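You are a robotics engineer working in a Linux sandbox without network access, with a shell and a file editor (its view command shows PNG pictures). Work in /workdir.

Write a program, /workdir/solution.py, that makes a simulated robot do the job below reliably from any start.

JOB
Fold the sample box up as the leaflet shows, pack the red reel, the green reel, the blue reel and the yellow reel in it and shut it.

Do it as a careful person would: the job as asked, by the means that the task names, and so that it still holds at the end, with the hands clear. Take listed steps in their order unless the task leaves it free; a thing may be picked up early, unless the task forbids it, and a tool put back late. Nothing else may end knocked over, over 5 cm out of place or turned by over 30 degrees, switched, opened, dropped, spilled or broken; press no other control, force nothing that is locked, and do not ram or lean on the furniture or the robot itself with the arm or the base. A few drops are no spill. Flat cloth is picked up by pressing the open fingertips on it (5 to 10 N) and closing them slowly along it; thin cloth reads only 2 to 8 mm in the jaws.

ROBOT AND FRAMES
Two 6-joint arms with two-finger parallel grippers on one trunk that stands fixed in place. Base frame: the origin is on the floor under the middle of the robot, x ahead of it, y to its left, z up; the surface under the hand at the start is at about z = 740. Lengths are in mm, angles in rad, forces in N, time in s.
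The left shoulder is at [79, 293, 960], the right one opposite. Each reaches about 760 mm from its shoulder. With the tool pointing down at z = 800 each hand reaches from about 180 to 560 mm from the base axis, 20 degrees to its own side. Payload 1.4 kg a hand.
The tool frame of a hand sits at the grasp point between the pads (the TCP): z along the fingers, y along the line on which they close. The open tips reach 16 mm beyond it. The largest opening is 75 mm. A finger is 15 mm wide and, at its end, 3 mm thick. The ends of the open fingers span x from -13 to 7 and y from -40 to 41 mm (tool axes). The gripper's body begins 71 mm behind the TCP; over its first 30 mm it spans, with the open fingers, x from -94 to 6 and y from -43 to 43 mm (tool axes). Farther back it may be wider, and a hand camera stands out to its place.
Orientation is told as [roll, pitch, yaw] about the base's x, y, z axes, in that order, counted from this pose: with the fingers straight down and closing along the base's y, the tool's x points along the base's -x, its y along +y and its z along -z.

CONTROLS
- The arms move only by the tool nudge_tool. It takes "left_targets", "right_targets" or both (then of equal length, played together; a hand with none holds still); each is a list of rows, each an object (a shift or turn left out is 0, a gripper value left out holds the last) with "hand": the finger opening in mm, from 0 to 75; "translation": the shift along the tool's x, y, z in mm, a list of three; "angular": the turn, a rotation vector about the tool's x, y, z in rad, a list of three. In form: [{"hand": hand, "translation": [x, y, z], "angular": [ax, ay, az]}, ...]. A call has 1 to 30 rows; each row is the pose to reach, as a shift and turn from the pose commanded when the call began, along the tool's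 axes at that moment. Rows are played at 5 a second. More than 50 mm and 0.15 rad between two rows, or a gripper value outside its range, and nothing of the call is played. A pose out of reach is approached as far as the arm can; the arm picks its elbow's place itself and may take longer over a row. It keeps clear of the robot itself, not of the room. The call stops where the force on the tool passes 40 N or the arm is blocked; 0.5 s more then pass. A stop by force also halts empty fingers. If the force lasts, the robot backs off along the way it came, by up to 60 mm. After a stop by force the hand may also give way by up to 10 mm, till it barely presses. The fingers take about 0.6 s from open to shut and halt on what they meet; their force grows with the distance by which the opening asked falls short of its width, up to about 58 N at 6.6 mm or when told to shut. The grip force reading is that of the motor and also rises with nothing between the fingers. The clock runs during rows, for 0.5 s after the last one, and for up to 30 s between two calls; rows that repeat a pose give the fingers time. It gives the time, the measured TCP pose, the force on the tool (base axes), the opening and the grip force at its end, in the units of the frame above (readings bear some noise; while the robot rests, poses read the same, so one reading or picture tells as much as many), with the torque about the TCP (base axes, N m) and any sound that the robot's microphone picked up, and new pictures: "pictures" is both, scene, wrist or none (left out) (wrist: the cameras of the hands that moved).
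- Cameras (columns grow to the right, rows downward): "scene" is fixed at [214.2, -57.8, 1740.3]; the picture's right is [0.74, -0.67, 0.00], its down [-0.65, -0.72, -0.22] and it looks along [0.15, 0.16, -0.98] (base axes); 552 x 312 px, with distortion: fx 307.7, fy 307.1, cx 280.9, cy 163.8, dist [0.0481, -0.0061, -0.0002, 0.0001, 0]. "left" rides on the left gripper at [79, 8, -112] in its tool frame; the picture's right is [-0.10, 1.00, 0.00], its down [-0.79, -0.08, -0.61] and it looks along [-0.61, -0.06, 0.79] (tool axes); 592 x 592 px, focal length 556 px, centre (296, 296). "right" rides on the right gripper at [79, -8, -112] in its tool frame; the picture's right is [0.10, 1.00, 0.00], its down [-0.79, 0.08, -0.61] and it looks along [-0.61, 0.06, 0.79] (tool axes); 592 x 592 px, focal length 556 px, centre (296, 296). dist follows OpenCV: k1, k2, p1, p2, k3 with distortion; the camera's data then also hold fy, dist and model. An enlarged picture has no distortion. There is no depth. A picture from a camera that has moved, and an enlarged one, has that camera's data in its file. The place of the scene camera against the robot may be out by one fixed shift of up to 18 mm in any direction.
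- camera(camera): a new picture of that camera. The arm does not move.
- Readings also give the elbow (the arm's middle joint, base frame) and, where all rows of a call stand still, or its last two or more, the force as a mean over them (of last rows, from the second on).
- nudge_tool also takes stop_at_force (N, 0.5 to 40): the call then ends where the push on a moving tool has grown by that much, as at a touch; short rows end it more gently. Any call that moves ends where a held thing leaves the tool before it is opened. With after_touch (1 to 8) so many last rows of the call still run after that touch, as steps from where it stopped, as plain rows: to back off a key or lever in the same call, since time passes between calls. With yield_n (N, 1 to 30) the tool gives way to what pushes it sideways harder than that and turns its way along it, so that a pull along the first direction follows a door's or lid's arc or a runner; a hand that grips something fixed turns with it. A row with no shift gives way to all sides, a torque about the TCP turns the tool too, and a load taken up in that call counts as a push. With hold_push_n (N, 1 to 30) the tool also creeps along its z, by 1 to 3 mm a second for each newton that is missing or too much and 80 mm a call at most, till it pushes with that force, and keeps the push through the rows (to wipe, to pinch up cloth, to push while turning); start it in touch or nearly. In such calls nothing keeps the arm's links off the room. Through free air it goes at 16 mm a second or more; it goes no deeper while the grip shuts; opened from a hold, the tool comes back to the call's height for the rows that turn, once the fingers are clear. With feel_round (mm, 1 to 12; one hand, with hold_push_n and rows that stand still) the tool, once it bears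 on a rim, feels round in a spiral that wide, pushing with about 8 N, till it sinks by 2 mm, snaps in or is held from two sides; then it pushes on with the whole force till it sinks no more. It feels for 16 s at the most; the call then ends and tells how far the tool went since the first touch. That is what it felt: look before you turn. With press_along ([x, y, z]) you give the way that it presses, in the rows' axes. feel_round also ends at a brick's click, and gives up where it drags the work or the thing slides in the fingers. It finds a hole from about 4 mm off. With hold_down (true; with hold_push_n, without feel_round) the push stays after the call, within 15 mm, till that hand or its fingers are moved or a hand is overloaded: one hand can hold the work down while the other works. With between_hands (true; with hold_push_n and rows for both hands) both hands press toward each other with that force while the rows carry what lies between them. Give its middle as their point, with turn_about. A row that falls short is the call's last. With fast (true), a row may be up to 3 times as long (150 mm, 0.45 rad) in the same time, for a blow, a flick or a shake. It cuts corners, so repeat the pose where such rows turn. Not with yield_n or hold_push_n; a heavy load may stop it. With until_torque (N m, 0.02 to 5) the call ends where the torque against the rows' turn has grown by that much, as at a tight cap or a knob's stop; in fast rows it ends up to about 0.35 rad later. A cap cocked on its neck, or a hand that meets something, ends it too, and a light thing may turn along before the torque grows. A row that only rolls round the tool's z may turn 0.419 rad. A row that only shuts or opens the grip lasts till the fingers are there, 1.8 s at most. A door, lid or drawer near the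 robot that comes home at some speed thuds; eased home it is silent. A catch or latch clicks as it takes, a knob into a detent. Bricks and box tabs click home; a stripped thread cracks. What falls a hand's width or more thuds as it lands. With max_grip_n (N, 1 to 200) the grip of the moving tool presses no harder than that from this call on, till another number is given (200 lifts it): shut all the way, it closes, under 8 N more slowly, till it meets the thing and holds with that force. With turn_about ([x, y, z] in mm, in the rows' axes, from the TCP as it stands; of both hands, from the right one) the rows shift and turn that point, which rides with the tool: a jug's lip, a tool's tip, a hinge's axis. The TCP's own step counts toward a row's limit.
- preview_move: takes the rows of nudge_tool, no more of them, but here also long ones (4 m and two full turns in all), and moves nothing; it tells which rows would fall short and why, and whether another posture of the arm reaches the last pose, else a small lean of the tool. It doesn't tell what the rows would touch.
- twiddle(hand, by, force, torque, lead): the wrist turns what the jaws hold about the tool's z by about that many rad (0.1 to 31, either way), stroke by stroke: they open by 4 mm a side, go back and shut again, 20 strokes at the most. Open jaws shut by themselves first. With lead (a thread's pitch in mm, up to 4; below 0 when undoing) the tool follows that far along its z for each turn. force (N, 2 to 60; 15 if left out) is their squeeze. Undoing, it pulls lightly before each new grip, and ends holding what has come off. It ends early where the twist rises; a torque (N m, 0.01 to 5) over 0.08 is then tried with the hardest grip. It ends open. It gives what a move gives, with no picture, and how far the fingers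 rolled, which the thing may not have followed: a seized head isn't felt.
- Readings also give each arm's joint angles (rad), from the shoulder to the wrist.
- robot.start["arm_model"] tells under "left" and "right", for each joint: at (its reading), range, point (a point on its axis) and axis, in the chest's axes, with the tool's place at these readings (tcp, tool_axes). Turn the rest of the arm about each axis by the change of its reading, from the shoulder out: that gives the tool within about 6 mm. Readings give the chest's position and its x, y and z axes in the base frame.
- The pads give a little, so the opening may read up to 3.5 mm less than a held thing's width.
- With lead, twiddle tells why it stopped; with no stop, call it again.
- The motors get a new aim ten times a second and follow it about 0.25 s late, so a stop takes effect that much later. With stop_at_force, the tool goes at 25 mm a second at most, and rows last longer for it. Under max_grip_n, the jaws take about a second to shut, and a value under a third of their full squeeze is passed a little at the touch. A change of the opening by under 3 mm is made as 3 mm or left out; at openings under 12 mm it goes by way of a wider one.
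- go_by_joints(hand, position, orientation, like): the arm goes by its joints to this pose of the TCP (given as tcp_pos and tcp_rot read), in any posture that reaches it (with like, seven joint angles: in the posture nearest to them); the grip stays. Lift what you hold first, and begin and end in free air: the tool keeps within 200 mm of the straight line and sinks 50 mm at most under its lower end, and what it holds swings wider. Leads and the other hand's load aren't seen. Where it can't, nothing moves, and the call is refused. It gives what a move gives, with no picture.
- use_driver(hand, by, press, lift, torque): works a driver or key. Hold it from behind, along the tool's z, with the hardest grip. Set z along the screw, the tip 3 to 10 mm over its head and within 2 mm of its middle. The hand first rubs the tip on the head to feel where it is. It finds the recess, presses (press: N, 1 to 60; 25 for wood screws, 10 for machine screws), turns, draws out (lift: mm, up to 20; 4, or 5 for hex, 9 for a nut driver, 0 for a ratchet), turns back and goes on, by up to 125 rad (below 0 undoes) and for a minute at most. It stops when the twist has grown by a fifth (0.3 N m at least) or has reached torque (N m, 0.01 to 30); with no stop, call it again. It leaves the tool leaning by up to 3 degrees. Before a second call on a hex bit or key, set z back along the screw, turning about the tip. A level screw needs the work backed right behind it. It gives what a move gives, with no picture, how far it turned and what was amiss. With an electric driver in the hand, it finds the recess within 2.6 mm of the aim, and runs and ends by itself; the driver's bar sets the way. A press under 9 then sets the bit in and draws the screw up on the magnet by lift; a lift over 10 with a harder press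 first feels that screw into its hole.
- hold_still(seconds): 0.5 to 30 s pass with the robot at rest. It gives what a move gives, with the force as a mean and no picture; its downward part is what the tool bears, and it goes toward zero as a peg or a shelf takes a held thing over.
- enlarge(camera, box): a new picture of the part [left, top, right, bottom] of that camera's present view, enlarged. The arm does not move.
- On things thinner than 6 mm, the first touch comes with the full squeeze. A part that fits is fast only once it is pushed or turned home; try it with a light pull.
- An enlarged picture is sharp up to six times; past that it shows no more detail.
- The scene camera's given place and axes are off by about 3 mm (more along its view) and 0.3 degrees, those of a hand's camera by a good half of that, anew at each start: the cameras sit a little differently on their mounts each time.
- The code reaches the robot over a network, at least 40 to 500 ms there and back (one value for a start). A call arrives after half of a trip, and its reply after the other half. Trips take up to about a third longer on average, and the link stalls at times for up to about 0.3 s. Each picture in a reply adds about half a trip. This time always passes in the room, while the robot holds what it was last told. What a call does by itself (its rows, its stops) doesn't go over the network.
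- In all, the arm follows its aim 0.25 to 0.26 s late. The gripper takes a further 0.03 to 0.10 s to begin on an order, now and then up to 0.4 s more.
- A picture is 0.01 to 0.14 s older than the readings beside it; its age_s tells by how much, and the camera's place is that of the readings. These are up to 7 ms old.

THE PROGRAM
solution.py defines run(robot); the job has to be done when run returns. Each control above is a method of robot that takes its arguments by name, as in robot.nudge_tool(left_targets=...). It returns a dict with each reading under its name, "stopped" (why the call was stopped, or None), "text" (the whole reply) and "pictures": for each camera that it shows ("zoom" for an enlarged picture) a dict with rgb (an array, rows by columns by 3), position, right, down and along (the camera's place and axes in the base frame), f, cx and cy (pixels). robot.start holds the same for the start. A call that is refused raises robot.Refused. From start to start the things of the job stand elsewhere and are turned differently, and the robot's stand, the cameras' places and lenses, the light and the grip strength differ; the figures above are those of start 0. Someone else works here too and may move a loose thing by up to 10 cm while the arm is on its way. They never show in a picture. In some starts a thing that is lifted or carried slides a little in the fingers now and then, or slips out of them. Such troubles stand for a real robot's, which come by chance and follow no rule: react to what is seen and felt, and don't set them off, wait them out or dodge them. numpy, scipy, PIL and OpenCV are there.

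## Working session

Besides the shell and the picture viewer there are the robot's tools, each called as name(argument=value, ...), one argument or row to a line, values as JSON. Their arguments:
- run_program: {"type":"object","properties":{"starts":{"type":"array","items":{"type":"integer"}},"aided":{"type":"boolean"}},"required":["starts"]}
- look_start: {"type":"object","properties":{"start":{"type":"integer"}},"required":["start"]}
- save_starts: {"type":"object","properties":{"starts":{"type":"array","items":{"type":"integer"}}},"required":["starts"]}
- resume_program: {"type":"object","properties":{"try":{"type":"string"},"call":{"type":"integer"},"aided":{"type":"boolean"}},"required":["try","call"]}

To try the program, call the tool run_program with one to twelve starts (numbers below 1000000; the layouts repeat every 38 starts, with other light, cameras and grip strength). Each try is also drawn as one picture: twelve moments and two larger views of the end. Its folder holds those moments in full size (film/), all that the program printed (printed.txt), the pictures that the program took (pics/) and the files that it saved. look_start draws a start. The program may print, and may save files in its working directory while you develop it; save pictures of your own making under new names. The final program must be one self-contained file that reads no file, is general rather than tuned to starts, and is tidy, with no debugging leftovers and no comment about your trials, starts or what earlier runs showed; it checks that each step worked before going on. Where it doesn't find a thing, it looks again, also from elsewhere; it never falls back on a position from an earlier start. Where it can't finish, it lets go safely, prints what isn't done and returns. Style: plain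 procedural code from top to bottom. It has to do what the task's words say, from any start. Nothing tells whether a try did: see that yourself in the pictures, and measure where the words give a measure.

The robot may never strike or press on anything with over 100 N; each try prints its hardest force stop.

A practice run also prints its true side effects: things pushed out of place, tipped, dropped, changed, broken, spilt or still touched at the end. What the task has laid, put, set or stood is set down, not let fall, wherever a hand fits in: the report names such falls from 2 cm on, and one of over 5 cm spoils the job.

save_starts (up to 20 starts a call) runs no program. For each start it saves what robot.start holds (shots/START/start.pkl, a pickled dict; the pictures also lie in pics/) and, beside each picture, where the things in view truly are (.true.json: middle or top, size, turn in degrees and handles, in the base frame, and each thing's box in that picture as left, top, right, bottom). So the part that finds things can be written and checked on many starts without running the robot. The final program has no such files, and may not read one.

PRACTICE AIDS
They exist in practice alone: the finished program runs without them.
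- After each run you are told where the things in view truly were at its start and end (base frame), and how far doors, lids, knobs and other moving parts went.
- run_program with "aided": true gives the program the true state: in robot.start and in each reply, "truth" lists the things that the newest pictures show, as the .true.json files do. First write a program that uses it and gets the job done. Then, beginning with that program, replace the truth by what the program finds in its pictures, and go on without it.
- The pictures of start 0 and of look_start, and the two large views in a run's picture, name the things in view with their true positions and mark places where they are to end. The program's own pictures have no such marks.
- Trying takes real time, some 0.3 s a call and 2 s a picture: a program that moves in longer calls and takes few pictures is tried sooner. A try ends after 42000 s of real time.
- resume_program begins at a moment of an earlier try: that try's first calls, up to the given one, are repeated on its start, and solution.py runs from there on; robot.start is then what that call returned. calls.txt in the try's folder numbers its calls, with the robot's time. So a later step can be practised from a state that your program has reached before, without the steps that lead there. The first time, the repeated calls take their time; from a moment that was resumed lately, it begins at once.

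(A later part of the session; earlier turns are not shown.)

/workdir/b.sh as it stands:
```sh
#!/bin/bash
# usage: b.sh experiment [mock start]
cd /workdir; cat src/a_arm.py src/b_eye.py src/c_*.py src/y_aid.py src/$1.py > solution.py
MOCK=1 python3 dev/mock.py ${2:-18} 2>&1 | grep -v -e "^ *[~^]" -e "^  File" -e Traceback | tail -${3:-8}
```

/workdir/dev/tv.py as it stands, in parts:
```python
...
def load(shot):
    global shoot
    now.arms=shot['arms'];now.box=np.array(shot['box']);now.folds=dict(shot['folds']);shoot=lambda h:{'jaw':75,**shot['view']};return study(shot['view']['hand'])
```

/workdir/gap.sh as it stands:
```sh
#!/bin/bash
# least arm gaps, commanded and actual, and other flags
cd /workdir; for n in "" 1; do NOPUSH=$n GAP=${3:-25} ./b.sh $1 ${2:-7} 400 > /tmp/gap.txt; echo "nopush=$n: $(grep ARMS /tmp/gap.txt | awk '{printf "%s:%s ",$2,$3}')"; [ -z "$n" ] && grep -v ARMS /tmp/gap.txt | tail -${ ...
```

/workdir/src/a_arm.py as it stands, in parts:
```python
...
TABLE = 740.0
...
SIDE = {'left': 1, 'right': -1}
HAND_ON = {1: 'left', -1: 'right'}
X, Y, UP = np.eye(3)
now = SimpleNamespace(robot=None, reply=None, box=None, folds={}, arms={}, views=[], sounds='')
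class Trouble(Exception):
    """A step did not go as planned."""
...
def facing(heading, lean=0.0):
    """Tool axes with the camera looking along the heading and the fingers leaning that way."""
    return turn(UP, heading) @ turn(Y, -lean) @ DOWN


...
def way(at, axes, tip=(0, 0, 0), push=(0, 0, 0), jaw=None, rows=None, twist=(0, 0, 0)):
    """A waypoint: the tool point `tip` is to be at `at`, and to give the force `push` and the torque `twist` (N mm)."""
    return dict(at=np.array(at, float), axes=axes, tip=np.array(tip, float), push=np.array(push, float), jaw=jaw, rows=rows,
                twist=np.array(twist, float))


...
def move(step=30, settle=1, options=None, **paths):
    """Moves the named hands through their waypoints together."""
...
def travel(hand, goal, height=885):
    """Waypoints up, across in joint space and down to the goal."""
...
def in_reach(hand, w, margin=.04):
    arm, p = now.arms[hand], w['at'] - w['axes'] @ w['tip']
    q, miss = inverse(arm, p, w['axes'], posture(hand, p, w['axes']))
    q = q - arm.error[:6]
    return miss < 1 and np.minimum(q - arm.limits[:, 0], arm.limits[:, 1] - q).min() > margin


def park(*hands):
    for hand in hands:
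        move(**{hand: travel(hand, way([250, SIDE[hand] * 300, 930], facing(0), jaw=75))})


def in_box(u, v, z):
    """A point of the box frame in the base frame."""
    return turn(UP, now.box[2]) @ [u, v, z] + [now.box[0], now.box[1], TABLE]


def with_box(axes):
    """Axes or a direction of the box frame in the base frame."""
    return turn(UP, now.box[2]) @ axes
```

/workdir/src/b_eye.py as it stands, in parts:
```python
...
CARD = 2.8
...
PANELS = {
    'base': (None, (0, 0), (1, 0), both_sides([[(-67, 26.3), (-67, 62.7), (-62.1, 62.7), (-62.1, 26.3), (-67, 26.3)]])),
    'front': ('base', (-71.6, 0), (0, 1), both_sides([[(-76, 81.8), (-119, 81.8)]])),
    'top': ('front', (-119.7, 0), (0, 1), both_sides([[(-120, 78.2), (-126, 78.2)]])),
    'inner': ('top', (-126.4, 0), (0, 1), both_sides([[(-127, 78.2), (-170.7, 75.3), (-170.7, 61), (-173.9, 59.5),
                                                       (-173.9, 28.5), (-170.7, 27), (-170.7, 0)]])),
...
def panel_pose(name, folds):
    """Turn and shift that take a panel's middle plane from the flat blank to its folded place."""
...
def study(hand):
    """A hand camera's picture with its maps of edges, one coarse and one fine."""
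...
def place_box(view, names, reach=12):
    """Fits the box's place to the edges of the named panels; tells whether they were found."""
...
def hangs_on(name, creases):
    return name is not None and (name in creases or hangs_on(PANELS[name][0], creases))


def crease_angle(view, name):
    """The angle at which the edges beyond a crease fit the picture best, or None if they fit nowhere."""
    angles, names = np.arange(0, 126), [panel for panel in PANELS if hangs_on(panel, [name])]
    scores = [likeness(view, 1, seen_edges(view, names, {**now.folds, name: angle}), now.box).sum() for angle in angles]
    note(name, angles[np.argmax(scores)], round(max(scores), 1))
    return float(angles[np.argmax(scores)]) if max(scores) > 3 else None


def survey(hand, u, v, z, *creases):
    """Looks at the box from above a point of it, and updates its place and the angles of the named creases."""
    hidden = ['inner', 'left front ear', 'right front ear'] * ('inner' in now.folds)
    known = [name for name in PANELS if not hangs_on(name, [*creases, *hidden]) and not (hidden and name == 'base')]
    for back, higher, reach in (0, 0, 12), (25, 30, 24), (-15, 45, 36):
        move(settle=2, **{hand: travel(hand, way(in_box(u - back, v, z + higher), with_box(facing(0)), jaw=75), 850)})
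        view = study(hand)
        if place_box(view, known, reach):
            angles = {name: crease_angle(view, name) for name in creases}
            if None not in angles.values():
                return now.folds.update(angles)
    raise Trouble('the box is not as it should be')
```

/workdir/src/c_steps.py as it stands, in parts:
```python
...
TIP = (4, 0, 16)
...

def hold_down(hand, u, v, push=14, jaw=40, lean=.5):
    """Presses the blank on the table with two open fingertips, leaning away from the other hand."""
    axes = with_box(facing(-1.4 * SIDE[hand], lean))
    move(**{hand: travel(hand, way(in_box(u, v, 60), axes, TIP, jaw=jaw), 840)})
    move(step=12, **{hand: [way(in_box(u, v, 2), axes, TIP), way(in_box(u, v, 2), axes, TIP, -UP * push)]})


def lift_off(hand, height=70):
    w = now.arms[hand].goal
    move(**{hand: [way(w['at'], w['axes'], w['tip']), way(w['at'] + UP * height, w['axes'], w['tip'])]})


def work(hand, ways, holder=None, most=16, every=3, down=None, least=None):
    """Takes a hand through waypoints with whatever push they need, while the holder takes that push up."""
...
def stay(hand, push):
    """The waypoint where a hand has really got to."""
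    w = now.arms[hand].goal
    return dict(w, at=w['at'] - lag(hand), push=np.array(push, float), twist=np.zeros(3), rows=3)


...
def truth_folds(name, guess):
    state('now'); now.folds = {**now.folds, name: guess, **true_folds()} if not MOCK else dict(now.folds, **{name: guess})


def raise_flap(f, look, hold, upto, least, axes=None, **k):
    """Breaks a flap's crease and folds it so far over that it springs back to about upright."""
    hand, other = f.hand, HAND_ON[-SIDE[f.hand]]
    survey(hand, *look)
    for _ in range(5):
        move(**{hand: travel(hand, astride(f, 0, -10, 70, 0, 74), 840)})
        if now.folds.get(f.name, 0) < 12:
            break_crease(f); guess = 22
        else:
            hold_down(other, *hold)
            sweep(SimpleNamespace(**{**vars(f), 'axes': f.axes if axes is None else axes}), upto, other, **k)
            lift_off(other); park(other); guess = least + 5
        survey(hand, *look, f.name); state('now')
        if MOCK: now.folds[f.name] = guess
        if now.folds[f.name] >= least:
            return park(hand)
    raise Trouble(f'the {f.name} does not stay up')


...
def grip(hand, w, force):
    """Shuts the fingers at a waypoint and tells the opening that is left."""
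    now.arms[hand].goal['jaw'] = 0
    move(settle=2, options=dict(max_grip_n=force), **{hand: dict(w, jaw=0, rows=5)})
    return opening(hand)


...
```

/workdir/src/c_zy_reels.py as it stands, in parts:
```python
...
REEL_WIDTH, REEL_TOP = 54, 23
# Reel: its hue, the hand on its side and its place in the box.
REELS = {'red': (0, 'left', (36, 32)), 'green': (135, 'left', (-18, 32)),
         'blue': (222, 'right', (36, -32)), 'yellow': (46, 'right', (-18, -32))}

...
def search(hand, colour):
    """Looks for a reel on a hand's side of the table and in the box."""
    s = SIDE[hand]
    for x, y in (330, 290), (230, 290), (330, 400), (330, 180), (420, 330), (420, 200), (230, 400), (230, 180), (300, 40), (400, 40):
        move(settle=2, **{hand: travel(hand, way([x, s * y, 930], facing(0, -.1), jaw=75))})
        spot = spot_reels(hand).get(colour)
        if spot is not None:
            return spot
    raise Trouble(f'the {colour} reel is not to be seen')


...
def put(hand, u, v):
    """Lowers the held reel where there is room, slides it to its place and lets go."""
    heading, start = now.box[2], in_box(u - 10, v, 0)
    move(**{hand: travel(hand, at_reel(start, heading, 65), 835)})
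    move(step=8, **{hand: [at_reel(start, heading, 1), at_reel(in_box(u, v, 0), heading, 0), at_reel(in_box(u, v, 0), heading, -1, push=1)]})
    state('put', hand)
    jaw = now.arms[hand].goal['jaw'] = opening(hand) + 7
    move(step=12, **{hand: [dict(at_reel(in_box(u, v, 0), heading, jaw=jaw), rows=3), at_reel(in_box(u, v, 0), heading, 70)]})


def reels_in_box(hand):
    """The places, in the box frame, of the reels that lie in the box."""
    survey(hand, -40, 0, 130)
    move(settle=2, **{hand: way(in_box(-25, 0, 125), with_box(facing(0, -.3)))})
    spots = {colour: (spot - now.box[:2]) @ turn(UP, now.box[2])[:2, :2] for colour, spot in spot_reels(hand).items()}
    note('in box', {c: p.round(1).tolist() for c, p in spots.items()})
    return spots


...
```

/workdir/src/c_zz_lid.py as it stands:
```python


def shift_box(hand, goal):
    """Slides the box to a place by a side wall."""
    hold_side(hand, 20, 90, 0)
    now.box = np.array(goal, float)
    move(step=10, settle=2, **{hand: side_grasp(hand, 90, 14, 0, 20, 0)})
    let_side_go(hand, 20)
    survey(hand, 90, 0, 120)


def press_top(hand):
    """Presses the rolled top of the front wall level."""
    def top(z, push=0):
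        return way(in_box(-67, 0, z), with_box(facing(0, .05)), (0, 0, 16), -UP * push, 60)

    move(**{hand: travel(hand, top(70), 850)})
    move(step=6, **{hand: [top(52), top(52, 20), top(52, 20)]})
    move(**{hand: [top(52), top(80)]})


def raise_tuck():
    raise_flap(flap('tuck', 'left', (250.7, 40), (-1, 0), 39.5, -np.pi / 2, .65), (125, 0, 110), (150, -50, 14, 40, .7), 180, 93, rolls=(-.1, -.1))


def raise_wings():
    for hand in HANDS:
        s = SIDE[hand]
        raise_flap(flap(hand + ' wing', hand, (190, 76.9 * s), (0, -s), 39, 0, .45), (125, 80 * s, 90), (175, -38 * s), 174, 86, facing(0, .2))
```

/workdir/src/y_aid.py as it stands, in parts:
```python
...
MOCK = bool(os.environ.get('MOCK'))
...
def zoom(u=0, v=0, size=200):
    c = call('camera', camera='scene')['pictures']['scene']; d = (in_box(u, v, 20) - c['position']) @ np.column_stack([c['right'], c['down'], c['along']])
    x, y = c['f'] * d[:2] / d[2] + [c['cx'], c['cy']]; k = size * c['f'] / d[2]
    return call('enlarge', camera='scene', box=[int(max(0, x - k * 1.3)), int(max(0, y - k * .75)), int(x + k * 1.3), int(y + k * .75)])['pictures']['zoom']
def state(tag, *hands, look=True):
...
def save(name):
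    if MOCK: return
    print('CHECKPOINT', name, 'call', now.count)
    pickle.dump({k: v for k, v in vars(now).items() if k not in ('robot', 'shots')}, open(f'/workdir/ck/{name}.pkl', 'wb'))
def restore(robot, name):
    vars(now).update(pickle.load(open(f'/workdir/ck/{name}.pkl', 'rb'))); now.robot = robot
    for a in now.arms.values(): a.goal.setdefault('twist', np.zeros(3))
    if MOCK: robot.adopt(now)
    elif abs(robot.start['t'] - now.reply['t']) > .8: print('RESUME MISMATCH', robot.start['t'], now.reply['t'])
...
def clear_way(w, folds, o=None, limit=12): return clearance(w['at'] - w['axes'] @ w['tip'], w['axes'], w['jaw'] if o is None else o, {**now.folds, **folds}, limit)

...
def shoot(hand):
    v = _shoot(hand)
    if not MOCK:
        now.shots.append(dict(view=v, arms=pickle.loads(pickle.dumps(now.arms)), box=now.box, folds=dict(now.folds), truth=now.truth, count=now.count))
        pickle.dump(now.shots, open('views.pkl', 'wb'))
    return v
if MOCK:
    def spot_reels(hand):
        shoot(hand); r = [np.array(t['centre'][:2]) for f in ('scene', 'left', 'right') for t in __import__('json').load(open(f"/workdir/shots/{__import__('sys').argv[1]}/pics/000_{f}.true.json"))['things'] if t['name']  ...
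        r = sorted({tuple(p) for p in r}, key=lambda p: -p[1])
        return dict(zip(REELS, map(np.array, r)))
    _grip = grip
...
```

```bash
cd /workdir; python3 - <<'EOF'
s=open('src/b_eye.py').read()
i=s.index('def survey(')
s=s[:i]+'''def look_at(hand, point, distance, heading=0, lean=0, height=850):
    """Aims a hand's camera at a point, as steeply as the arm can."""
    ways = [way(point, facing(heading, lean), (-35, 0, distance), jaw=75) for lean in np.arange(lean, .8, .05)]
    move(settle=2, **{hand: travel(hand, next((w for w in ways if in_reach(hand, w, .07)), ways[-1]), height)})


def survey(hand, look, *creases):
    """Looks at a point (u, v) of the box from a distance, and updates its place and the angles of the named creases."""
    u, v, distance = look
    hidden = ['inner', 'left front ear', 'right front ear'] * ('inner' in now.folds)
    known = [name for name in PANELS if not hangs_on(name, [*creases, *hidden]) and not (hidden and name == 'base')]
    for shift, farther, reach in (0, 0, 12), (-25, 30, 24), (15, 45, 36):
        look_at(hand, in_box(u + shift, v, 0), distance + farther, now.box[2])
        view = study(hand)
        if place_box(view, known, reach):
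            angles = {name: crease_angle(view, name) for name in creases}
            if None not in angles.values():
                now.folds.update(angles)
                return view
    raise Trouble('the box is not as it should be')
'''
open('src/b_eye.py','w').write(s)
s=open('src/c_steps.py').read()
s=s.replace("survey(hand, *look)","survey(hand, look)").replace("survey(hand, *look, f.name)","survey(hand, look, f.name)")
open('src/c_steps.py','w').write(s)
s=open('src/c_zz_lid.py').read()
s=s.replace("    survey(hand, 90, 0, 120)\n","").replace("(125, 0, 110)","(160, 0, 110)").replace("(125, 80 * s, 90)","(160, 80 * s, 90)")
open('src/c_zz_lid.py','w').write(s)
s=open('src/c_zy_reels.py').read()
s=s.replace('''def spot_reels(hand):
    """Where a hand's camera sees reels: each is found by its dark hole and named by the hue round that."""
    view = shoot(hand)
''','''def spot_reels(view):
    """Where a hand's camera sees reels: each is found by its dark hole and named by the hue round that."""
''')
s=s.replace("spot_reels(hand).get","spot_reels(shoot(hand)).get")
s=s.replace('''    survey(hand, -40, 0, 130)
    move(settle=2, **{hand: way(in_box(-25, 0, 125), with_box(facing(0, -.3)))})
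''','''    view = survey(hand, (-5, 0, 135))
''').replace("spot_reels(hand).items()","spot_reels(view).items()")
s=s.replace('''    for x, y in (330, 290), (230, 290), (330, 400), (330, 180), (420, 330), (420, 200), (230, 400), (230, 180), (300, 40), (400, 40):
        move(settle=2, **{hand: travel(hand, way([x, s * y, 930], facing(0, -.1), jaw=75))})
''','''    for x, y in (370, 300), (270, 300), (450, 400), (450, 200), (300, 420), (300, 180), (520, 300), (330, 40), (450, 40):
        look_at(hand, [x, s * y, TABLE], 200)
''')
open('src/c_zy_reels.py','w').write(s)
s=open('src/y_aid.py').read()
s=s.replace("def spot_reels(hand):\n        shoot(hand); r =","def spot_reels(view):\n        r =")
open('src/y_aid.py','w').write(s)
EOF
./gap.sh e5 7 12;./b.sh e5 7 20
```

```text
nopush=: 
mock ok 62 calls
nopush=1: 
mock ok 62 calls
```

resume_program(
  try="081_start7",
  call=462,
  aided=true,
)

```text
start 7: the program ran to its end; ended at 1024 s after 74 calls; force stops 0; side effects: none; picture: runs/082_start7/film.png
truly, at the start (base frame, mm): sample box middle [306.0, -21.0, 741.0], turned -90.0 degrees; reel middle [336.0, 304.0, 754.0], turned 93.0 degrees; sample box inside top [307.0, -21.0, 743.0], turned -90.0 degrees; reel middle [246.0, 299.0, 754.0], turned 93.0 degrees; reel middle [303.0, -382.0, 754.0], turned -19.0 degrees; reel middle [332.0, -297.0, 754.0], turned -19.0 degrees; sample box left side middle [305.0, 85.0, 741.0], turned to -0.0 degrees (shut 90.0, open 0.0); sample box right back ear middle [401.0, -126.0, 741.0], turned to 0.0 degrees (shut 90.0, open 0.0); sample box right side middle [306.0, -126.0, 741.0], turned to -0.0 degrees (shut 90.0, open 0.0); sample box left back ear middle [400.0, 85.0, 741.0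], turned to 0.0 degrees (shut 90.0, open 0.0); sample box left front ear middle [207.0, 84.0, 741.0], turned to -0.0 degrees (shut 90.0, open 0.0); sample box back wall middle [401.0, -20.0, 741.0], turned to -0.0 degrees (shut 90.0, open 0.0); sample box right lid wing middle [495.0, -115.0, 741.0], turned to 0.0 degrees (shut 90.0, open 0.0); sample box right front ear middle [209.0, -127.0, 741.0], turned to -0.0 degrees (shut 90.0, open 0.0); sample box front wall middle [210.0, -21.0, 741.0], turned to -0.0 degrees (shut 90.0, open 0.0); second sample tray middle [318.0, -340.0, 746.0], turned -19.0 degrees
truly, at the end (base frame, mm): sample box middle [339.0, 2.0, 741.0], turned -90.0 degrees; reel middle [374.0, 37.0, 753.0], turned 92.0 degrees; sample box inside top [340.0, 2.0, 743.0], turned -90.0 degrees; reel middle [317.0, 36.0, 753.0], turned -175.0 degrees; reel middle [376.0, -34.0, 753.0], turned 43.0 degrees; reel middle [323.0, -33.0, 753.0], turned -17.0 degrees; first sample tray middle [291.0, 301.0, 746.0], turned 93.0 degrees; second sample tray middle [318.0, -340.0, 746.0], turned -19.0 degrees; sample box left side middle [338.0, 84.0, 766.0], turned to 89.1 degrees (shut 90.0, open 0.0); sample box right side middle [339.0, -80.0, 766.0], turned to 89.0 degrees (shut 90.0, open 0.0); sample box left front ear middle [270.0, 54.0, 766.0], turned to 89.6 degrees (shut 90.0, open 0.0); sample box right front ear middle [271.0, -51.0, 766.0], turned to 89.6 degrees (shut 90.0, open 0.0); sample box wall top middle [270.0, 1.0, 790.0], turned to 87.2 degrees (shut 90.0, open 0.0); sample box left back ear middle [404.0, 57.0, 766.0], turned to 94.8 degrees (shut 90.0, open 0.0); sample box right back ear middle [406.0, -52.0, 766.0], turned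 to 93.1 degrees (shut 90.0, open 0.0); sample box front wall middle [267.0, 1.0, 766.0], turned to 89.4 degrees (shut 90.0, open 0.0)
truly, parts that move: sample box left side turns from 90 (shut) to 0 (open) degrees: -0 at the start, -0 to 89.1 on the way, 89.1 at the end; sample box right back ear turns from 90 (shut) to 0 (open) degrees: 0 at the start, 0 to 94.5 on the way, 93.1 at the end; sample box right side turns from 90 (shut) to 0 (open) degrees: -0 at the start, -0 to 89.7 on the way, 89 at the end; sample box left back ear turns from 90 (shut) to 0 (open) degrees: 0 at the start, 0 to 94.8 on the way, 94.8 at the end; sample box left front ear turns from 90 (shut) to 0 (open) degrees: -0 at the start, -0 to 89.6 on the way, 89.6 at the end; sample box back wall turns from 90 (shut) to 0 (open) degrees: -0 at the start, -0.2 to -0 on the way, 0 at the end; sample box right lid wing turns from 90 (shut) to 0 (open) degrees: 0 at the start, 0 to 93.6 on the way, 93.6 at the end; sample box right front ear turns from 90 (shut) to 0 (open) degrees: -0 at the start, -0 to 89.6 on the way, 89.6 at the end
  . fit 169 170 [343.84   0.68  -0.16]
  . reels {}
  . in box {}
  . reels {'red': [344.2, 303.3]}
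  . reels {'red': [343.6, 302.3]}
grip #478 l e[-3,1,-3] F[0,0,4] o52.8 g21 | 339,4,742 y0 t0 inner=92 
put #482 l e[-3,2,-3] F[-3,3,2] o52.8 g21 | 339,4,741 y0 t0  
  . fit 178 179 [342.66   0.37  -0.36]
  . reels {'red': [378.8, 34.6]}
  . in box {'red': [36.0, 34.5]}
  . reels {}
  . reels {'green': [254.7, 299.6]}
  . reels {'green': [250.7, 297.5]}
grip #495 l e[-4,-2,-4] F[0,0,1] o52.8 g22 | 339,4,742 y0 t0  
put #499 l e[-2,1,-4] F[-3,2,1] o52.8 g22 | 339,4,741 y0 t0  
  . fit 174 174 [343.95   1.03   0.41]
  . reels {'green': [323.0, 35.1], 'red': [379.3, 35.7]}
  . in box {'green': [-20.8, 34.2], 'red': [35.6, 34.5]}
  . reels {'yellow': [336.1, -301.7]}
  . reels {'blue': [304.8, -387.2], 'yellow': [335.3, -302.7]}
  . reels {'blue': [304.4, -386.7], 'yellow': [333.6, -304.2]}
grip #512 r e[-3,0,-5] F[0,0,2] o52.8 g22 | 339,4,742 y0 t0  
put #516 r e[-5,-4,-3] F[-3,-3,2] o52.8 g22 | 339,4,741 y0 t0  
  . fit 153 155 [343.76   0.36   0.42]
  . reels {'blue': [377.5, -35.0], 'green': [322.3, 34.6], 'red': [378.8, 35.4]}
  . in box {'blue': [33.5, -35.6], 'green': [-21.3, 34.4], 'red': [35.3, 34.8]}
  . reels {'yellow': [336.0, -301.9]}
  . reels {'yellow': [335.1, -300.8]}
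grip #527 r e[-4,-3,-4] F[1,0,2] o52.8 g21 | 339,2,741 y0 t0  
put #531 r e[-3,-3,-2] F[-4,-3,1] o52.8 g22 | 339,2,741 y0 t0 rbe=93 
  . fit 161 162 [344.17  -1.6   -0.08]
  . reels {'blue': [381.3, -37.1], 'yellow': [328.1, -36.3], 'green': [322.8, 32.6], 'red': [379.1, 33.4]}
  . in box {'blue': [37.2, -35.5], 'yellow': [-16.1, -34.7], 'green': [-21.5, 34.2], 'red': [34.9, 35.0]}
CHECKPOINT packed7 call 536
```

```bash
cd /workdir; python3 - <<'EOF'
s=open('src/c_steps.py').read()
s=s.replace('''def hold_down(hand, u, v, push=14, jaw=40, lean=.5):''','''def hold_down(hand, u, v, push=14, jaw=40, lean=.5, z=2):''')
s=s.replace("way(in_box(u, v, 60), axes, TIP, jaw=jaw)","way(in_box(u, v, 58 + z), axes, TIP, jaw=jaw)").replace("[way(in_box(u, v, 2), axes, TIP), way(in_box(u, v, 2), axes, TIP, -UP * push)]","[way(in_box(u, v, z), axes, TIP), way(in_box(u, v, z), axes, TIP, -UP * push)]")
open('src/c_steps.py','w').write(s)
s=open('src/c_zy_reels.py').read()
s=s.replace("(-18, 32)","(-15, 31)").replace("(-18, -32)","(-15, -31)").replace("(36, 32)","(37, 31)").replace("(36, -32)","(37, -31)").replace("in_box(u - 10, v, 0)","in_box(u - 12, v, 0)")
open('src/c_zy_reels.py','w').write(s)
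EOF
cat >> src/c_zz_lid.py <<'EOF'


def front_grasp(hand, z, jaw, push=0):
    s = SIDE[hand]
    return way(in_box(-68.3, s * 45, z), with_box(facing(-s * np.pi / 2, .7)), TIP, -UP * push, jaw)


def hold_front(hand):
    move(**{hand: travel(hand, front_grasp(hand, 80, 32), 840)})
    move(step=12, **{hand: front_grasp(hand, 32, 32)})
    grip(hand, front_grasp(hand, 32, 0), 40)
    move(**{hand: front_grasp(hand, 32, 0, 10)})


def let_front_go(hand):
    move(**{hand: [stay(hand, (0, 0, 0)), front_grasp(hand, 32, 32), front_grasp(hand, 70, 32)]})
    w = now.arms[hand].goal
    move(**{hand: dict(w, at=w['at'] + with_box([-10, SIDE[hand] * 90, 20]))})


def wing_grasp(hand, back, jaw=0, h=26):
    R, shift = panel_pose(hand + ' wing', {'back': back, hand + ' wing': 92})
    return way(in_box(*(R @ [185, SIDE[hand] * (76.9 + h), 0] + shift)), with_box(facing(0, np.interp(back, [0, 25, 88], [.35, .75, 1.05]))), (-2, 0, 4), jaw=jaw)


def lift_lid(hand):
    """Takes the lid by a wing and stands it up, while the other hand holds the box down."""
    other = HAND_ON[-SIDE[hand]]
    hold_down(other, 36, SIDE[other] * 30, 20, 30, z=REEL_TOP)
    move(**{hand: travel(hand, wing_grasp(hand, 0, 30, 80), 850)})
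    move(step=12, **{hand: wing_grasp(hand, 0, 30)})
    grip(hand, wing_grasp(hand, 0), 20); state('wing', hand)
    work(hand, [wing_grasp(hand, angle) for angle in np.arange(3, 43, 3)], other, 9, every=4)
    lift_off(other); hold_front(other)
    work(hand, [wing_grasp(hand, angle) for angle in np.arange(46, 89, 6)], other, 5, every=4)
    move(**{hand: [wing_grasp(hand, angle) for angle in np.arange(84, 50, -4)] + [wing_grasp(hand, 48, 30), wing_grasp(hand, 48, 30, 85)]})
    truth_folds('back', 44); save('lifted7')


def behind_lid(hand, angle, clear=0, up=0, push=0):
    """The far finger's pad behind the lid's far end, with the back wall and the lid turned by so much together."""
    back, s = min(angle, 90), SIDE[hand]
    R, shift = panel_pose('lid', {'back': back, 'lid': angle - back})
    end = R @ [250.7, s * 45, -CARD / 2] + shift
    down = R @ [-20, 0, 0] if angle > 90 else np.array([0, 0, -np.interp(angle, [45, 80], [14, 20])])
    return way(in_box(*(end + down + [clear, 0, up])), with_box(facing(-s * np.pi / 2, .65)), (4, s * 37, 16), -UP * push, 74)


def shut_lid(hand):
    other, start = HAND_ON[-SIDE[hand]], now.folds['back']
    move(step=15, **{hand: travel(hand, behind_lid(hand, start, 14, 55), 930) + [behind_lid(hand, start, 14), behind_lid(hand, start)]}); state('behind', hand)
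    work(hand, [behind_lid(hand, angle) for angle in np.arange(start + 3, 118, 3)], other, 6, every=4)
    let_front_go(other); park(other); state('alone', hand); save('over7')
    work(hand, [behind_lid(hand, angle) for angle in np.arange(120, 181, 3)], None, 5, every=2)
    move(**{hand: dict(behind_lid(hand, 180, push=12), rows=5)}); state('pressed', hand); save('pressed7')
    move(step=8, **{hand: [behind_lid(hand, 180), behind_lid(hand, 180, up=60)]}); state('off', hand)
EOF
cat > src/e5.py <<'EOF'
def run(robot):
    restore(robot, 'packed7')
    if MOCK:
        for b in 0, 25, 42, 60, 88: print(b, clear_way(wing_grasp('left', b), {'back': b}, 3, 8), '| holder', clear_way(front_grasp('right', 32, 9), {'back': b}, 9, 8))
        print('reel', clear_way(way(in_box(36, -30, 23), with_box(facing(1.4, .5)), TIP), {'back': 42}, 30))
        for a in 44, 60, 90, 105, 110, 117, 140, 170:
            F = {'back': min(a, 90), 'lid': max(0, a - 90)}; print(a, clear_way(behind_lid('left', a), F, limit=8), '| holder', clear_way(front_grasp('right', 32, 9), F, 9, 10))
    lift_lid('left'); shut_lid('left'); park('left'); zoom(); state('end')
EOF
./gap.sh e5 7 12 20
```

```text
nopush=: 19:-1 20:7 
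0 {'left wing': '-1@[7,-2,4]'} | holder {'front': '-0@[-12,4,8]', 'top': '1@[7,-4,-8]', 'inner': '-1@[7,-4,16]', 'right front ear': '3@[7,-4,8]'}
25 {'left wing': '-1@[-4,-2,8]'} | holder {'front': '-0@[-12,4,8]', 'top': '1@[7,-4,-8]', 'inner': '-1@[7,-4,16]', 'right front ear': '3@[7,-4,8]'}
42 {'left wing': '-1@[-12,-2,8]'} | holder {'front': '-0@[-12,4,8]', 'top': '1@[7,-4,-8]', 'inner': '-1@[7,-4,16]', 'right front ear': '3@[7,-4,8]'}
60 {'left wing': '-1@[-9,-2,6]'} | holder {'front': '-0@[-12,4,8]', 'top': '1@[7,-4,-8]', 'inner': '-1@[7,-4,16]', 'right front ear': '3@[7,-4,8]'}
88 {'tuck': '-1@[-52,-19,-30]', 'left wing': '-1@[-20,-2,-2]'} | holder {'front': '-0@[-12,4,8]', 'top': '1@[7,-4,-8]', 'inner': '-1@[7,-4,16]', 'right front ear': '3@[7,-4,8]'}
reel {'right back ear': '2@[-14,-24,-2]'}
44 {'lid': '0@[2,37,0]', 'tuck': '0@[-9,37,6]'} | holder {'front': '-0@[-12,4,8]', 'top': '1@[7,-4,-8]', 'inner': '-1@[7,-4,16]', 'right front ear': '3@[7,-4,8]'}
60 {'lid': '0@[-9,37,6]', 'tuck': '1@[-13,37,6]'} | holder {'front': '-0@[-12,4,8]', 'top': '1@[7,-4,-8]', 'inner': '-1@[7,-4,16]', 'right front ear': '3@[7,-4,8]'}
90 {'lid': '-0@[7,37,-2]', 'tuck': '1@[-13,37,6]'} | holder {'front': '-0@[-12,4,8]', 'top': '1@[7,-4,-8]', 'inner': '-1@[7,-4,16]', 'right front ear': '3@[7,-4,8]'}
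105 {'lid': '-0@[7,37,16]', 'tuck': '6@[1,37,-4]'} | holder {'front': '-0@[-12,4,8]', 'top': '1@[7,-4,-8]', 'inner': '-1@[7,-4,16]', 'tuck': '7@[-60,-65,-100]', 'right front ear': '3@[7,-4,8]'}
110 {'lid': '-1@[7,37,16]', 'tuck': '7@[-3,37,0]'} | holder {'front': '-0@[-12,4,8]', 'top': '1@[7,-4,-8]', 'inner': '-1@[7,-4,16]', 'tuck': '6@[-60,-58,-80]', 'right front ear': '3@[7,-4,8]', 'right wing': '8@[-30,-65,-80]'}
117 {'lid': '-1@[7,37,16]'} | holder {'front': '-0@[-12,4,8]', 'top': '1@[7,-4,-8]', 'inner': '-1@[7,-4,16]', 'tuck': '0@[-60,-51,-80]', 'right front ear': '3@[7,-4,8]', 'right wing': '5@[-30,-65,-80]'}
140 {'lid': '-1@[7,37,16]'} | holder {'front': '-0@[-12,4,8]', 'top': '1@[7,-4,-8]', 'inner': '-1@[7,-4,16]', 'lid': '-1@[-41,-43,-75]', 'tuck': '-1@[-50,-25,-40]', 'right front ear': '3@[7,-4,8]', 'right wing': '-1@[-23,-43,-62]'}
170 {'lid': '-1@[7,39,16]'} | holder {'front': '-0@[-12,4,8]', 'top': '1@[7,-4,-8]', 'inner': '-1@[7,-4,16]', 'lid': '-1@[-26,-16,-10]', 'tuck': '-1@[7,-11,2]', 'right front ear': '3@[7,-4,8]', 'right wing': '3@[7,-23,-34]'}
   MOCK 83 left {'platform'} 0 [219.0, 101.0, 771.0]
mock ok 88 calls
nopush=1: 10:12 11:5 12:-1 13:-5 14:-5 15:-3 16:1 17:6 18:9 19:-1 20:7 
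```

```bash
cd /workdir; python3 - <<'EOF'
s=open('src/c_zz_lid.py').read()
s=s.replace("s * 45, z), with_box(facing(-s * np.pi / 2, .7))","s * 48, z), with_box(facing(-s * np.pi / 2, .85))").replace("front_grasp(hand, 32,","front_grasp(hand, 35,")
s=s.replace("hold_down(other, 36, SIDE[other] * 30, 20, 30, z=REEL_TOP)","hold_down(other, 31, SIDE[other] * 38, 18, 24, .8, REEL_TOP)")
s=s.replace("[185, SIDE","[178, SIDE").replace("[0, 25, 88], [.35, .75, 1.05]","[0, 25, 85], [.35, .7, 1.1]").replace("np.arange(46, 89, 6)","np.arange(43, 86, 6)").replace("np.arange(3, 43, 3)","np.arange(3, 37, 3)").replace("np.arange(84, 50, -4)","np.arange(81, 48, -4)").replace("wing_grasp(hand, 48, 30","wing_grasp(hand, 45, 30")
s=s.replace('''    return way(in_box(*(end + down + [clear, 0, up])), with_box(facing(-s * np.pi / 2, .65)), (4, s * 37, 16), -UP * push, 74)''','''    jaw = np.interp(angle, [105, 130], [74, 45])
    return way(in_box(*(end + down + [clear, 0, up])), with_box(facing(-s * np.pi / 2, .65)), (4, s * jaw / 2, 16), -UP * push, jaw)''')
open('src/c_zz_lid.py','w').write(s)
open('src/e5.py','w').write('''def run(robot):
    restore(robot, 'packed7')
    if MOCK:
        f = lambda d, *k: {n: v for n, v in d.items() if n not in ('front', 'top', 'inner', 'right front ear') + k}
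        for b in 36, 85: print(b, f(clear_way(wing_grasp('left', b), {'back': b}, 3, 8), 'left wing'))
        print('reel', clear_way(way(in_box(31, -38, 23), with_box(facing(1.4, .8)), TIP), {'back': 36}, 24))
        for a in 105, 117, 123, 140, 170:
            F = {'back': min(a, 90), 'lid': max(0, a - 90)}; print(a, clear_way(behind_lid('left', a), F, limit=8), '| holder', f(clear_way(front_grasp('right', 35, 9), F, 9, 10)) if a < 130 else '')
    lift_lid('left'); shut_lid('left'); park('left'); zoom(); state('end')
''')
EOF
./gap.sh e5 7 12 20
```

```text
nopush=: 
36 {}
85 {'tuck': '3@[-55,-20,-34]'}
reel {'right side': '6@[7,-29,-28]'}
105 {'lid': '-0@[7,37,16]', 'tuck': '6@[1,37,-4]'} | holder {'right side': '9@[7,-4,-16]', 'right wing': '9@[-60,-65,-80]'}
117 {'lid': '-1@[7,30,16]'} | holder {'tuck': '5@[-70,-43,-62]', 'right side': '9@[7,-4,-16]', 'right wing': '5@[-60,-65,-80]'}
123 {'lid': '-1@[7,27,16]'} | holder {'lid': '9@[-60,-65,-80]', 'tuck': '0@[-64,-43,-62]', 'right side': '9@[7,-4,-16]', 'right wing': '2@[-46,-43,-62]'}
140 {'lid': '-1@[7,22,16]'} | holder 
170 {'lid': '-1@[7,24,16]'} | holder 
mock ok 86 calls
nopush=1: 
```

```bash
cd /workdir; ./b.sh e5 7 1
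```

```text
mock ok 86 calls
```

resume_program(
  try="082_start7",
  call=536,
  aided=true,
)

```text
start 7: the program ran to its end; ended at 1168 s after 122 calls; force stops 0; side effects: none; picture: runs/083_start7/film.png
truly, at the start (base frame, mm): sample box middle [306.0, -21.0, 741.0], turned -90.0 degrees; reel middle [336.0, 304.0, 754.0], turned 93.0 degrees; sample box inside top [307.0, -21.0, 743.0], turned -90.0 degrees; reel middle [246.0, 299.0, 754.0], turned 93.0 degrees; reel middle [303.0, -382.0, 754.0], turned -19.0 degrees; reel middle [332.0, -297.0, 754.0], turned -19.0 degrees; sample box left side middle [305.0, 85.0, 741.0], turned to -0.0 degrees (shut 90.0, open 0.0); sample box right back ear middle [401.0, -126.0, 741.0], turned to 0.0 degrees (shut 90.0, open 0.0); sample box right side middle [306.0, -126.0, 741.0], turned to -0.0 degrees (shut 90.0, open 0.0); sample box left back ear middle [400.0, 85.0, 741.0], turned to 0.0 degrees (shut 90.0, open 0.0); sample box left front ear middle [207.0, 84.0, 741.0], turned to -0.0 degrees (shut 90.0, open 0.0); sample box back wall middle [401.0, -20.0, 741.0], turned to -0.0 degrees (shut 90.0, open 0.0); sample box right lid wing middle [495.0, -115.0, 741.0], turned to 0.0 degrees (shut 90.0, open 0.0); sample box right front ear middle [209.0, -127.0, 741.0], turned to -0.0 degrees (shut 90.0, open 0.0); sample box front wall middle [210.0, -21.0, 741.0], turned to -0.0 degrees (shut 90.0, open 0.0); second sample tray middle [318.0, -340.0, 746.0], turned -19.0 degrees
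truly, at the end (base frame, mm): sample box middle [329.0, 1.0, 741.0], turned -85.0 degrees; reel middle [362.0, 38.0, 753.0], turned 95.0 degrees; sample box inside top [331.0, 1.0, 743.0], turned -85.0 degrees; reel middle [305.0, 34.0, 753.0], turned -172.0 degrees; reel middle [370.0, -29.0, 753.0], turned 41.0 degrees; reel middle [314.0, -35.0, 753.0], turned -10.0 degrees; first sample tray middle [291.0, 301.0, 746.0], turned 93.0 degrees; second sample tray middle [318.0, -340.0, 746.0], turned -19.0 degrees; sample box left lid wing middle [391.0, 83.0, 842.0], turned to 88.7 degrees (shut 90.0, open 0.0); sample box left side middle [323.0, 82.0, 766.0], turned to 89.8 degrees (shut 90.0, open 0.0); sample box right side middle [336.0, -81.0, 766.0], turned to 89.6 degrees (shut 90.0, open 0.0); sample box right lid wing middle [404.0, -69.0, 842.0], turned to 93.5 degrees (shut 90.0, open 0.0); sample box wall top middle [261.0, -5.0, 790.0], turned to 78.8 degrees (shut 90.0, open 0.0); sample box lid flap middle [382.0, 5.0, 900.0], turned to 99.9 degrees (shut 90.0, open 0.0); sample box left back ear middle [393.0, 61.0, 766.0], turned to 89.5 degrees (shut 90.0, open 0.0); sample box front wall middle [258.0, -5.0, 766.0], turned to 89.5 degrees (shut 90.0, open 0.0)
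truly, parts that move: sample box left side turns from 90 (shut) to 0 (open) degrees: -0 at the start, -0 to 89.8 on the way, 89.8 at the end; sample box right back ear turns from 90 (shut) to 0 (open) degrees: 0 at the start, 0 to 94.5 on the way, 88.7 at the end; sample box right side turns from 90 (shut) to 0 (open) degrees: -0 at the start, -0 to 89.7 on the way, 89.6 at the end; sample box left back ear turns from 90 (shut) to 0 (open) degrees: 0 at the start, 0 to 94.8 on the way, 89.5 at the end; sample box left front ear turns from 90 (shut) to 0 (open) degrees: -0 at the start, -0 to -0 on the way, -0 at the end; sample box back wall turns from 90 (shut) to 0 (open) degrees: -0 at the start, -0.2 to 90.6 on the way, 50.7 at the end; sample box right lid wing turns from 90 (shut) to 0 (open) degrees: 0 at the start, 0 to 93.6 on the way, 93.5 at the end; sample box right front ear turns from 90 (shut) to 0 (open) degrees: -0 at the start, -0 to -0 on the way, -0 at the end
 76. 107.] [-3.3 -1.6  3.4] #567 l e[8,3,8] F[7,-1,-4] o2.7 g21 | 342,0,748 y2 t5 back=54 lid=-8 top=83 
w [ 55.  76. 110.] [-3.1 -3.7 -1.2] #572 l e[4,0,5] F[6,1,0] o2.7 g21 | 341,-1,744 y2 t2 back=82 top=80 
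now #574 | 342,-2,742 y1 t0 back=31 lid=3 top=79 
CHECKPOINT lifted7 call 574
behind #577 l e[-1,2,-9] F[8,-2,-1] o73.7 g0 | 342,-2,742 y1 t0  
w [221.  45.  86.] [-0.4  0.3  1.3] #579 l e[2,-1,3] F[5,-2,-1] o73.7 g0 | 342,-2,742 y1 t0  
w [197.  45. 115.] [-1.3  0.3  1. ] #584 l e[1,-1,3] F[5,-1,-1] o73.7 g0 | 341,-2,742 y1 t0 back=43 lid=4 
w [168.  45. 136.] [-1.5  0.1  0.4] #589 l e[-2,1,-2] F[8,-2,1] o73.7 g0 | 341,-2,742 y1 t0 back=55 lid=7 
w [135.  45. 151.] [-0.9  0.3  1.2] #594 l e[0,0,-1] F[5,-2,1] o73.7 g0 | 341,-2,742 y1 t0 back=65 
w [ 98.  45. 159.] [-0.8  0.2  1. ] #599 l e[-1,0,1] F[6,-1,0] o73.7 g1 | 341,-2,742 y1 t0 back=76 lid=10 
w [ 66.  45. 160.] [-0.7  0.2  0.5] #604 l e[0,-1,1] F[7,-2,2] o73.7 g0 | 341,-2,742 y1 t0 back=86 
w [ 43.  45. 157.] [-0.7  0.3 -0. ] #609 l e[2,-1,0] F[5,-2,0] o73.7 g0 | 341,-2,742 y1 t0 back=91 lid=15 
w [ 21.  45. 148.] [-1.3  0.3 -0.1] #614 l e[2,0,1] F[4,-1,0] o59.7 g0 | 341,-2,742 y1 t0 lid=26 
alone #618 l e[0,0,1] F[4,-1,1] o59.7 g0 | 339,-2,741 y1 t0  
CHECKPOINT over7 call 618
w [ 17.  45. 146.] [-1.2  0.2 -0.5] #620 l e[-2,1,-1] F[5,-2,1] o56.6 g0 | 338,-2,741 y2 t0 lid=28 
w [  7.  45. 140.] [-0.8  0.1 -0.6] #623 l e[-1,0,-1] F[5,0,1] o49.8 g0 | 334,-2,741 y4 t0 lid=31 
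w [ -2.  45. 133.] [-0.9  0.1 -0.5] #626 l e[1,0,1] F[4,-1,1] o46.0 g1 | 332,-2,741 y5 t0 lid=35 
w [-10.  45. 125.] [-0.7  0.1 -0.7] #629 l e[0,-1,1] F[4,-2,1] o46.0 g0 | 332,-2,741 y5 t0 lid=41 
w [-18.  45. 116.] [-0.5  0.2 -1.1] #632 l e[0,-1,1] F[4,-2,1] o46.0 g0 | 332,-2,741 y5 t0 lid=48 
w [-24.  45. 106.] [-0.5 -0.  -1. ] #635 l e[-1,2,0] F[4,0,0] o46.0 g1 | 332,-2,741 y5 t0 lid=54 
w [-29.  45.  96.] [-0.3 -0.6 -1.7] #638 l e[-1,1,-4] F[0,0,2] o46.0 g0 | 332,-2,741 y5 t0 lid=63 
w [-34.  45.  85.] [-0.9  0.4  0.6] #641 l e[0,0,0] F[1,0,4] o46.0 g0 | 332,-2,741 y5 t0 lid=68 
w [-37.  45.  74.] [-0.8  0.4  0.4] #644 l e[-1,0,0] F[2,0,3] o46.0 g0 | 332,-2,741 y5 t0 lid=74 
w [-39.  45.  63.] [-0.6  0.4  0.4] #647 l e[-1,0,0] F[0,1,3] o46.0 g0 lid=81 
w [-40.  45.  51.] [-0.5  0.5  0.8] #650 l e[-1,1,-2] F[2,0,2] o46.0 g0 lid=89 
pressed #652 l e[-2,4,-7] F[-2,1,13] o45.6 g0 lid=93 
CHECKPOINT pressed7 call 652
off #654 l e[1,1,0] F[0,-1,-2] o46.0 g0 | 329,1,741 y5 t0 back=83 lid=65 
end #658 | 329,1,741 y5 t0 lbe=90
```

```bash
cd /workdir; head -8 runs/083_start7/printed.txt | cut -c1-150; grep -i heard runs/083_start7/printed.txt; ls runs/083_start7/pics | grep png | tail -8 | tr '\n' ' '; python3 - <<'EOF'
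from PIL import Image
import glob
fs=sorted(glob.glob('/workdir/runs/083_start7/pics/*_scene.png'))[-6:]
ims=[Image.open(f).crop((190,70,330,180)).resize((420,330),Image.LANCZOS) for f in fs]
W=Image.new('RGB',(1260,660))
for k,i in enumerate(ims):W.paste(i,(k%3*420,k//3*330))
W.save('/workdir/pics/a.png')
EOF
```

```text
wing #542 l e[-1,2,-1] F[0,0,3] o2.7 g23 | 339,3,741 y0 t0 lw=90 
w [170.  76.  49.] [-1.6 -0.1  3.8] #547 l e[0,2,-5] F[7,-3,-5] o2.7 g23 | 339,3,741 y0 t0 back=12 lid=-3 
w [158.  76.  68.] [-2.8 -0.2  6.5] #552 l e[-2,2,-3] F[6,-3,-6] o2.7 g23 | 339,3,741 y0 t0 back=28 lid=-7 
w [142.  76.  85.] [-2.7 -0.7  7.6] #557 l e[-2,3,-2] F[5,-1,-8] o2.7 g23 | 339,3,741 y0 t0 back=41 lid=-10 
w [100.  76. 107.] [-3.3 -1.6  3.4] #567 l e[8,3,8] F[7,-1,-4] o2.7 g21 | 342,0,748 y2 t5 back=54 lid=-8 top=83 
w [ 55.  76. 110.] [-3.1 -3.7 -1.2] #572 l e[4,0,5] F[6,1,0] o2.7 g21 | 341,-1,744 y2 t2 back=82 top=80 
now #574 | 342,-2,742 y1 t0 back=31 lid=3 top=79 
CHECKPOINT lifted7 call 574
705_scene.png 708_scene.png 711_scene.png 713_scene.png 715_scene.png 717_scene.png 718_zoom.png 719_scene.png 
```

View /workdir/runs/083_start7/film.png

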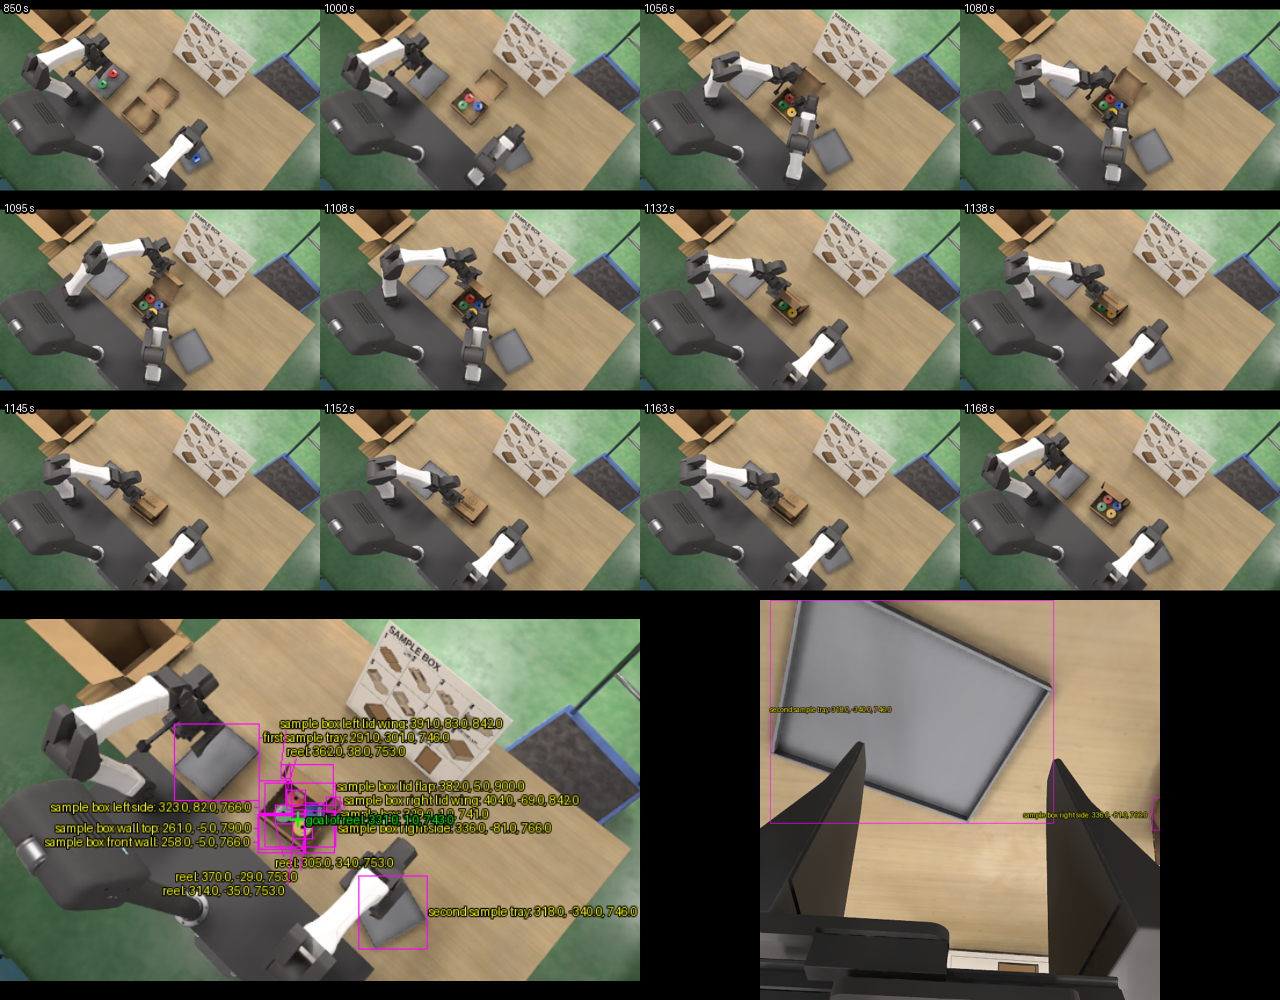

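```bash
cd /workdir; python3 - <<'EOF'
import json,glob
seen=set()
for f in glob.glob('shots/*/pics/*.true.json'):
    d=json.load(open(f))
    for k in d:
        if k!='things' and k not in seen: seen.add(k);print(k,str(d[k])[:300])
    for t in d['things']:
        if t['name'] not in seen and any(w in t['name'] for w in('lid','inner','goal','inside')) or t['name']=='sample box' and t['name'] not in seen:
            seen.add(t['name']);print({k:v for k,v in t.items() if k!='box'})
EOF
ls pics | head -50
```

```text
time_s 0.0
{'name': 'sample box', 'centre': [421.0, 24.0, 741.0], 'size': [163.0, 143.0, 3.0], 'yaw': -106.0, 'tilt': 0, 'foot_top_z': [740.0, 743.0]}
{'name': 'sample box inside', 'top': [423.0, 24.0, 743.0], 'size': [136.0, 106.0], 'yaw': -106.0}
{'name': 'sample box inner wall', 'centre': [277.0, 66.0, 741.0], 'handles': [[262.0, 71.0, 741.0]], 'moves': 'turns', 'axis': [0.28, 0.96, 0.0], 'pivot': [300.0, 60.0, 741.0], 'now': 0.0, 'shut_open': [90.0, 0.0]}
{'name': 'sample box left lid wing', 'centre': [548.0, 188.0, 741.0], 'handles': [[551.0, 206.0, 741.0]], 'moves': 'turns', 'axis': [0.88, 0.47, 0.0], 'pivot': [554.0, 171.0, 741.0], 'now': 0.0, 'shut_open': [90.0, 0.0]}
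{'name': 'sample box right lid wing', 'centre': [496.0, -227.0, 741.0], 'handles': [[500.0, -244.0, 741.0]], 'moves': 'turns', 'axis': [-0.9, 0.44, 0.0], 'pivot': [501.0, -209.0, 741.0], 'now': 0.0, 'shut_open': [90.0, 0.0]}
a.png
b.png
leaf.png
```

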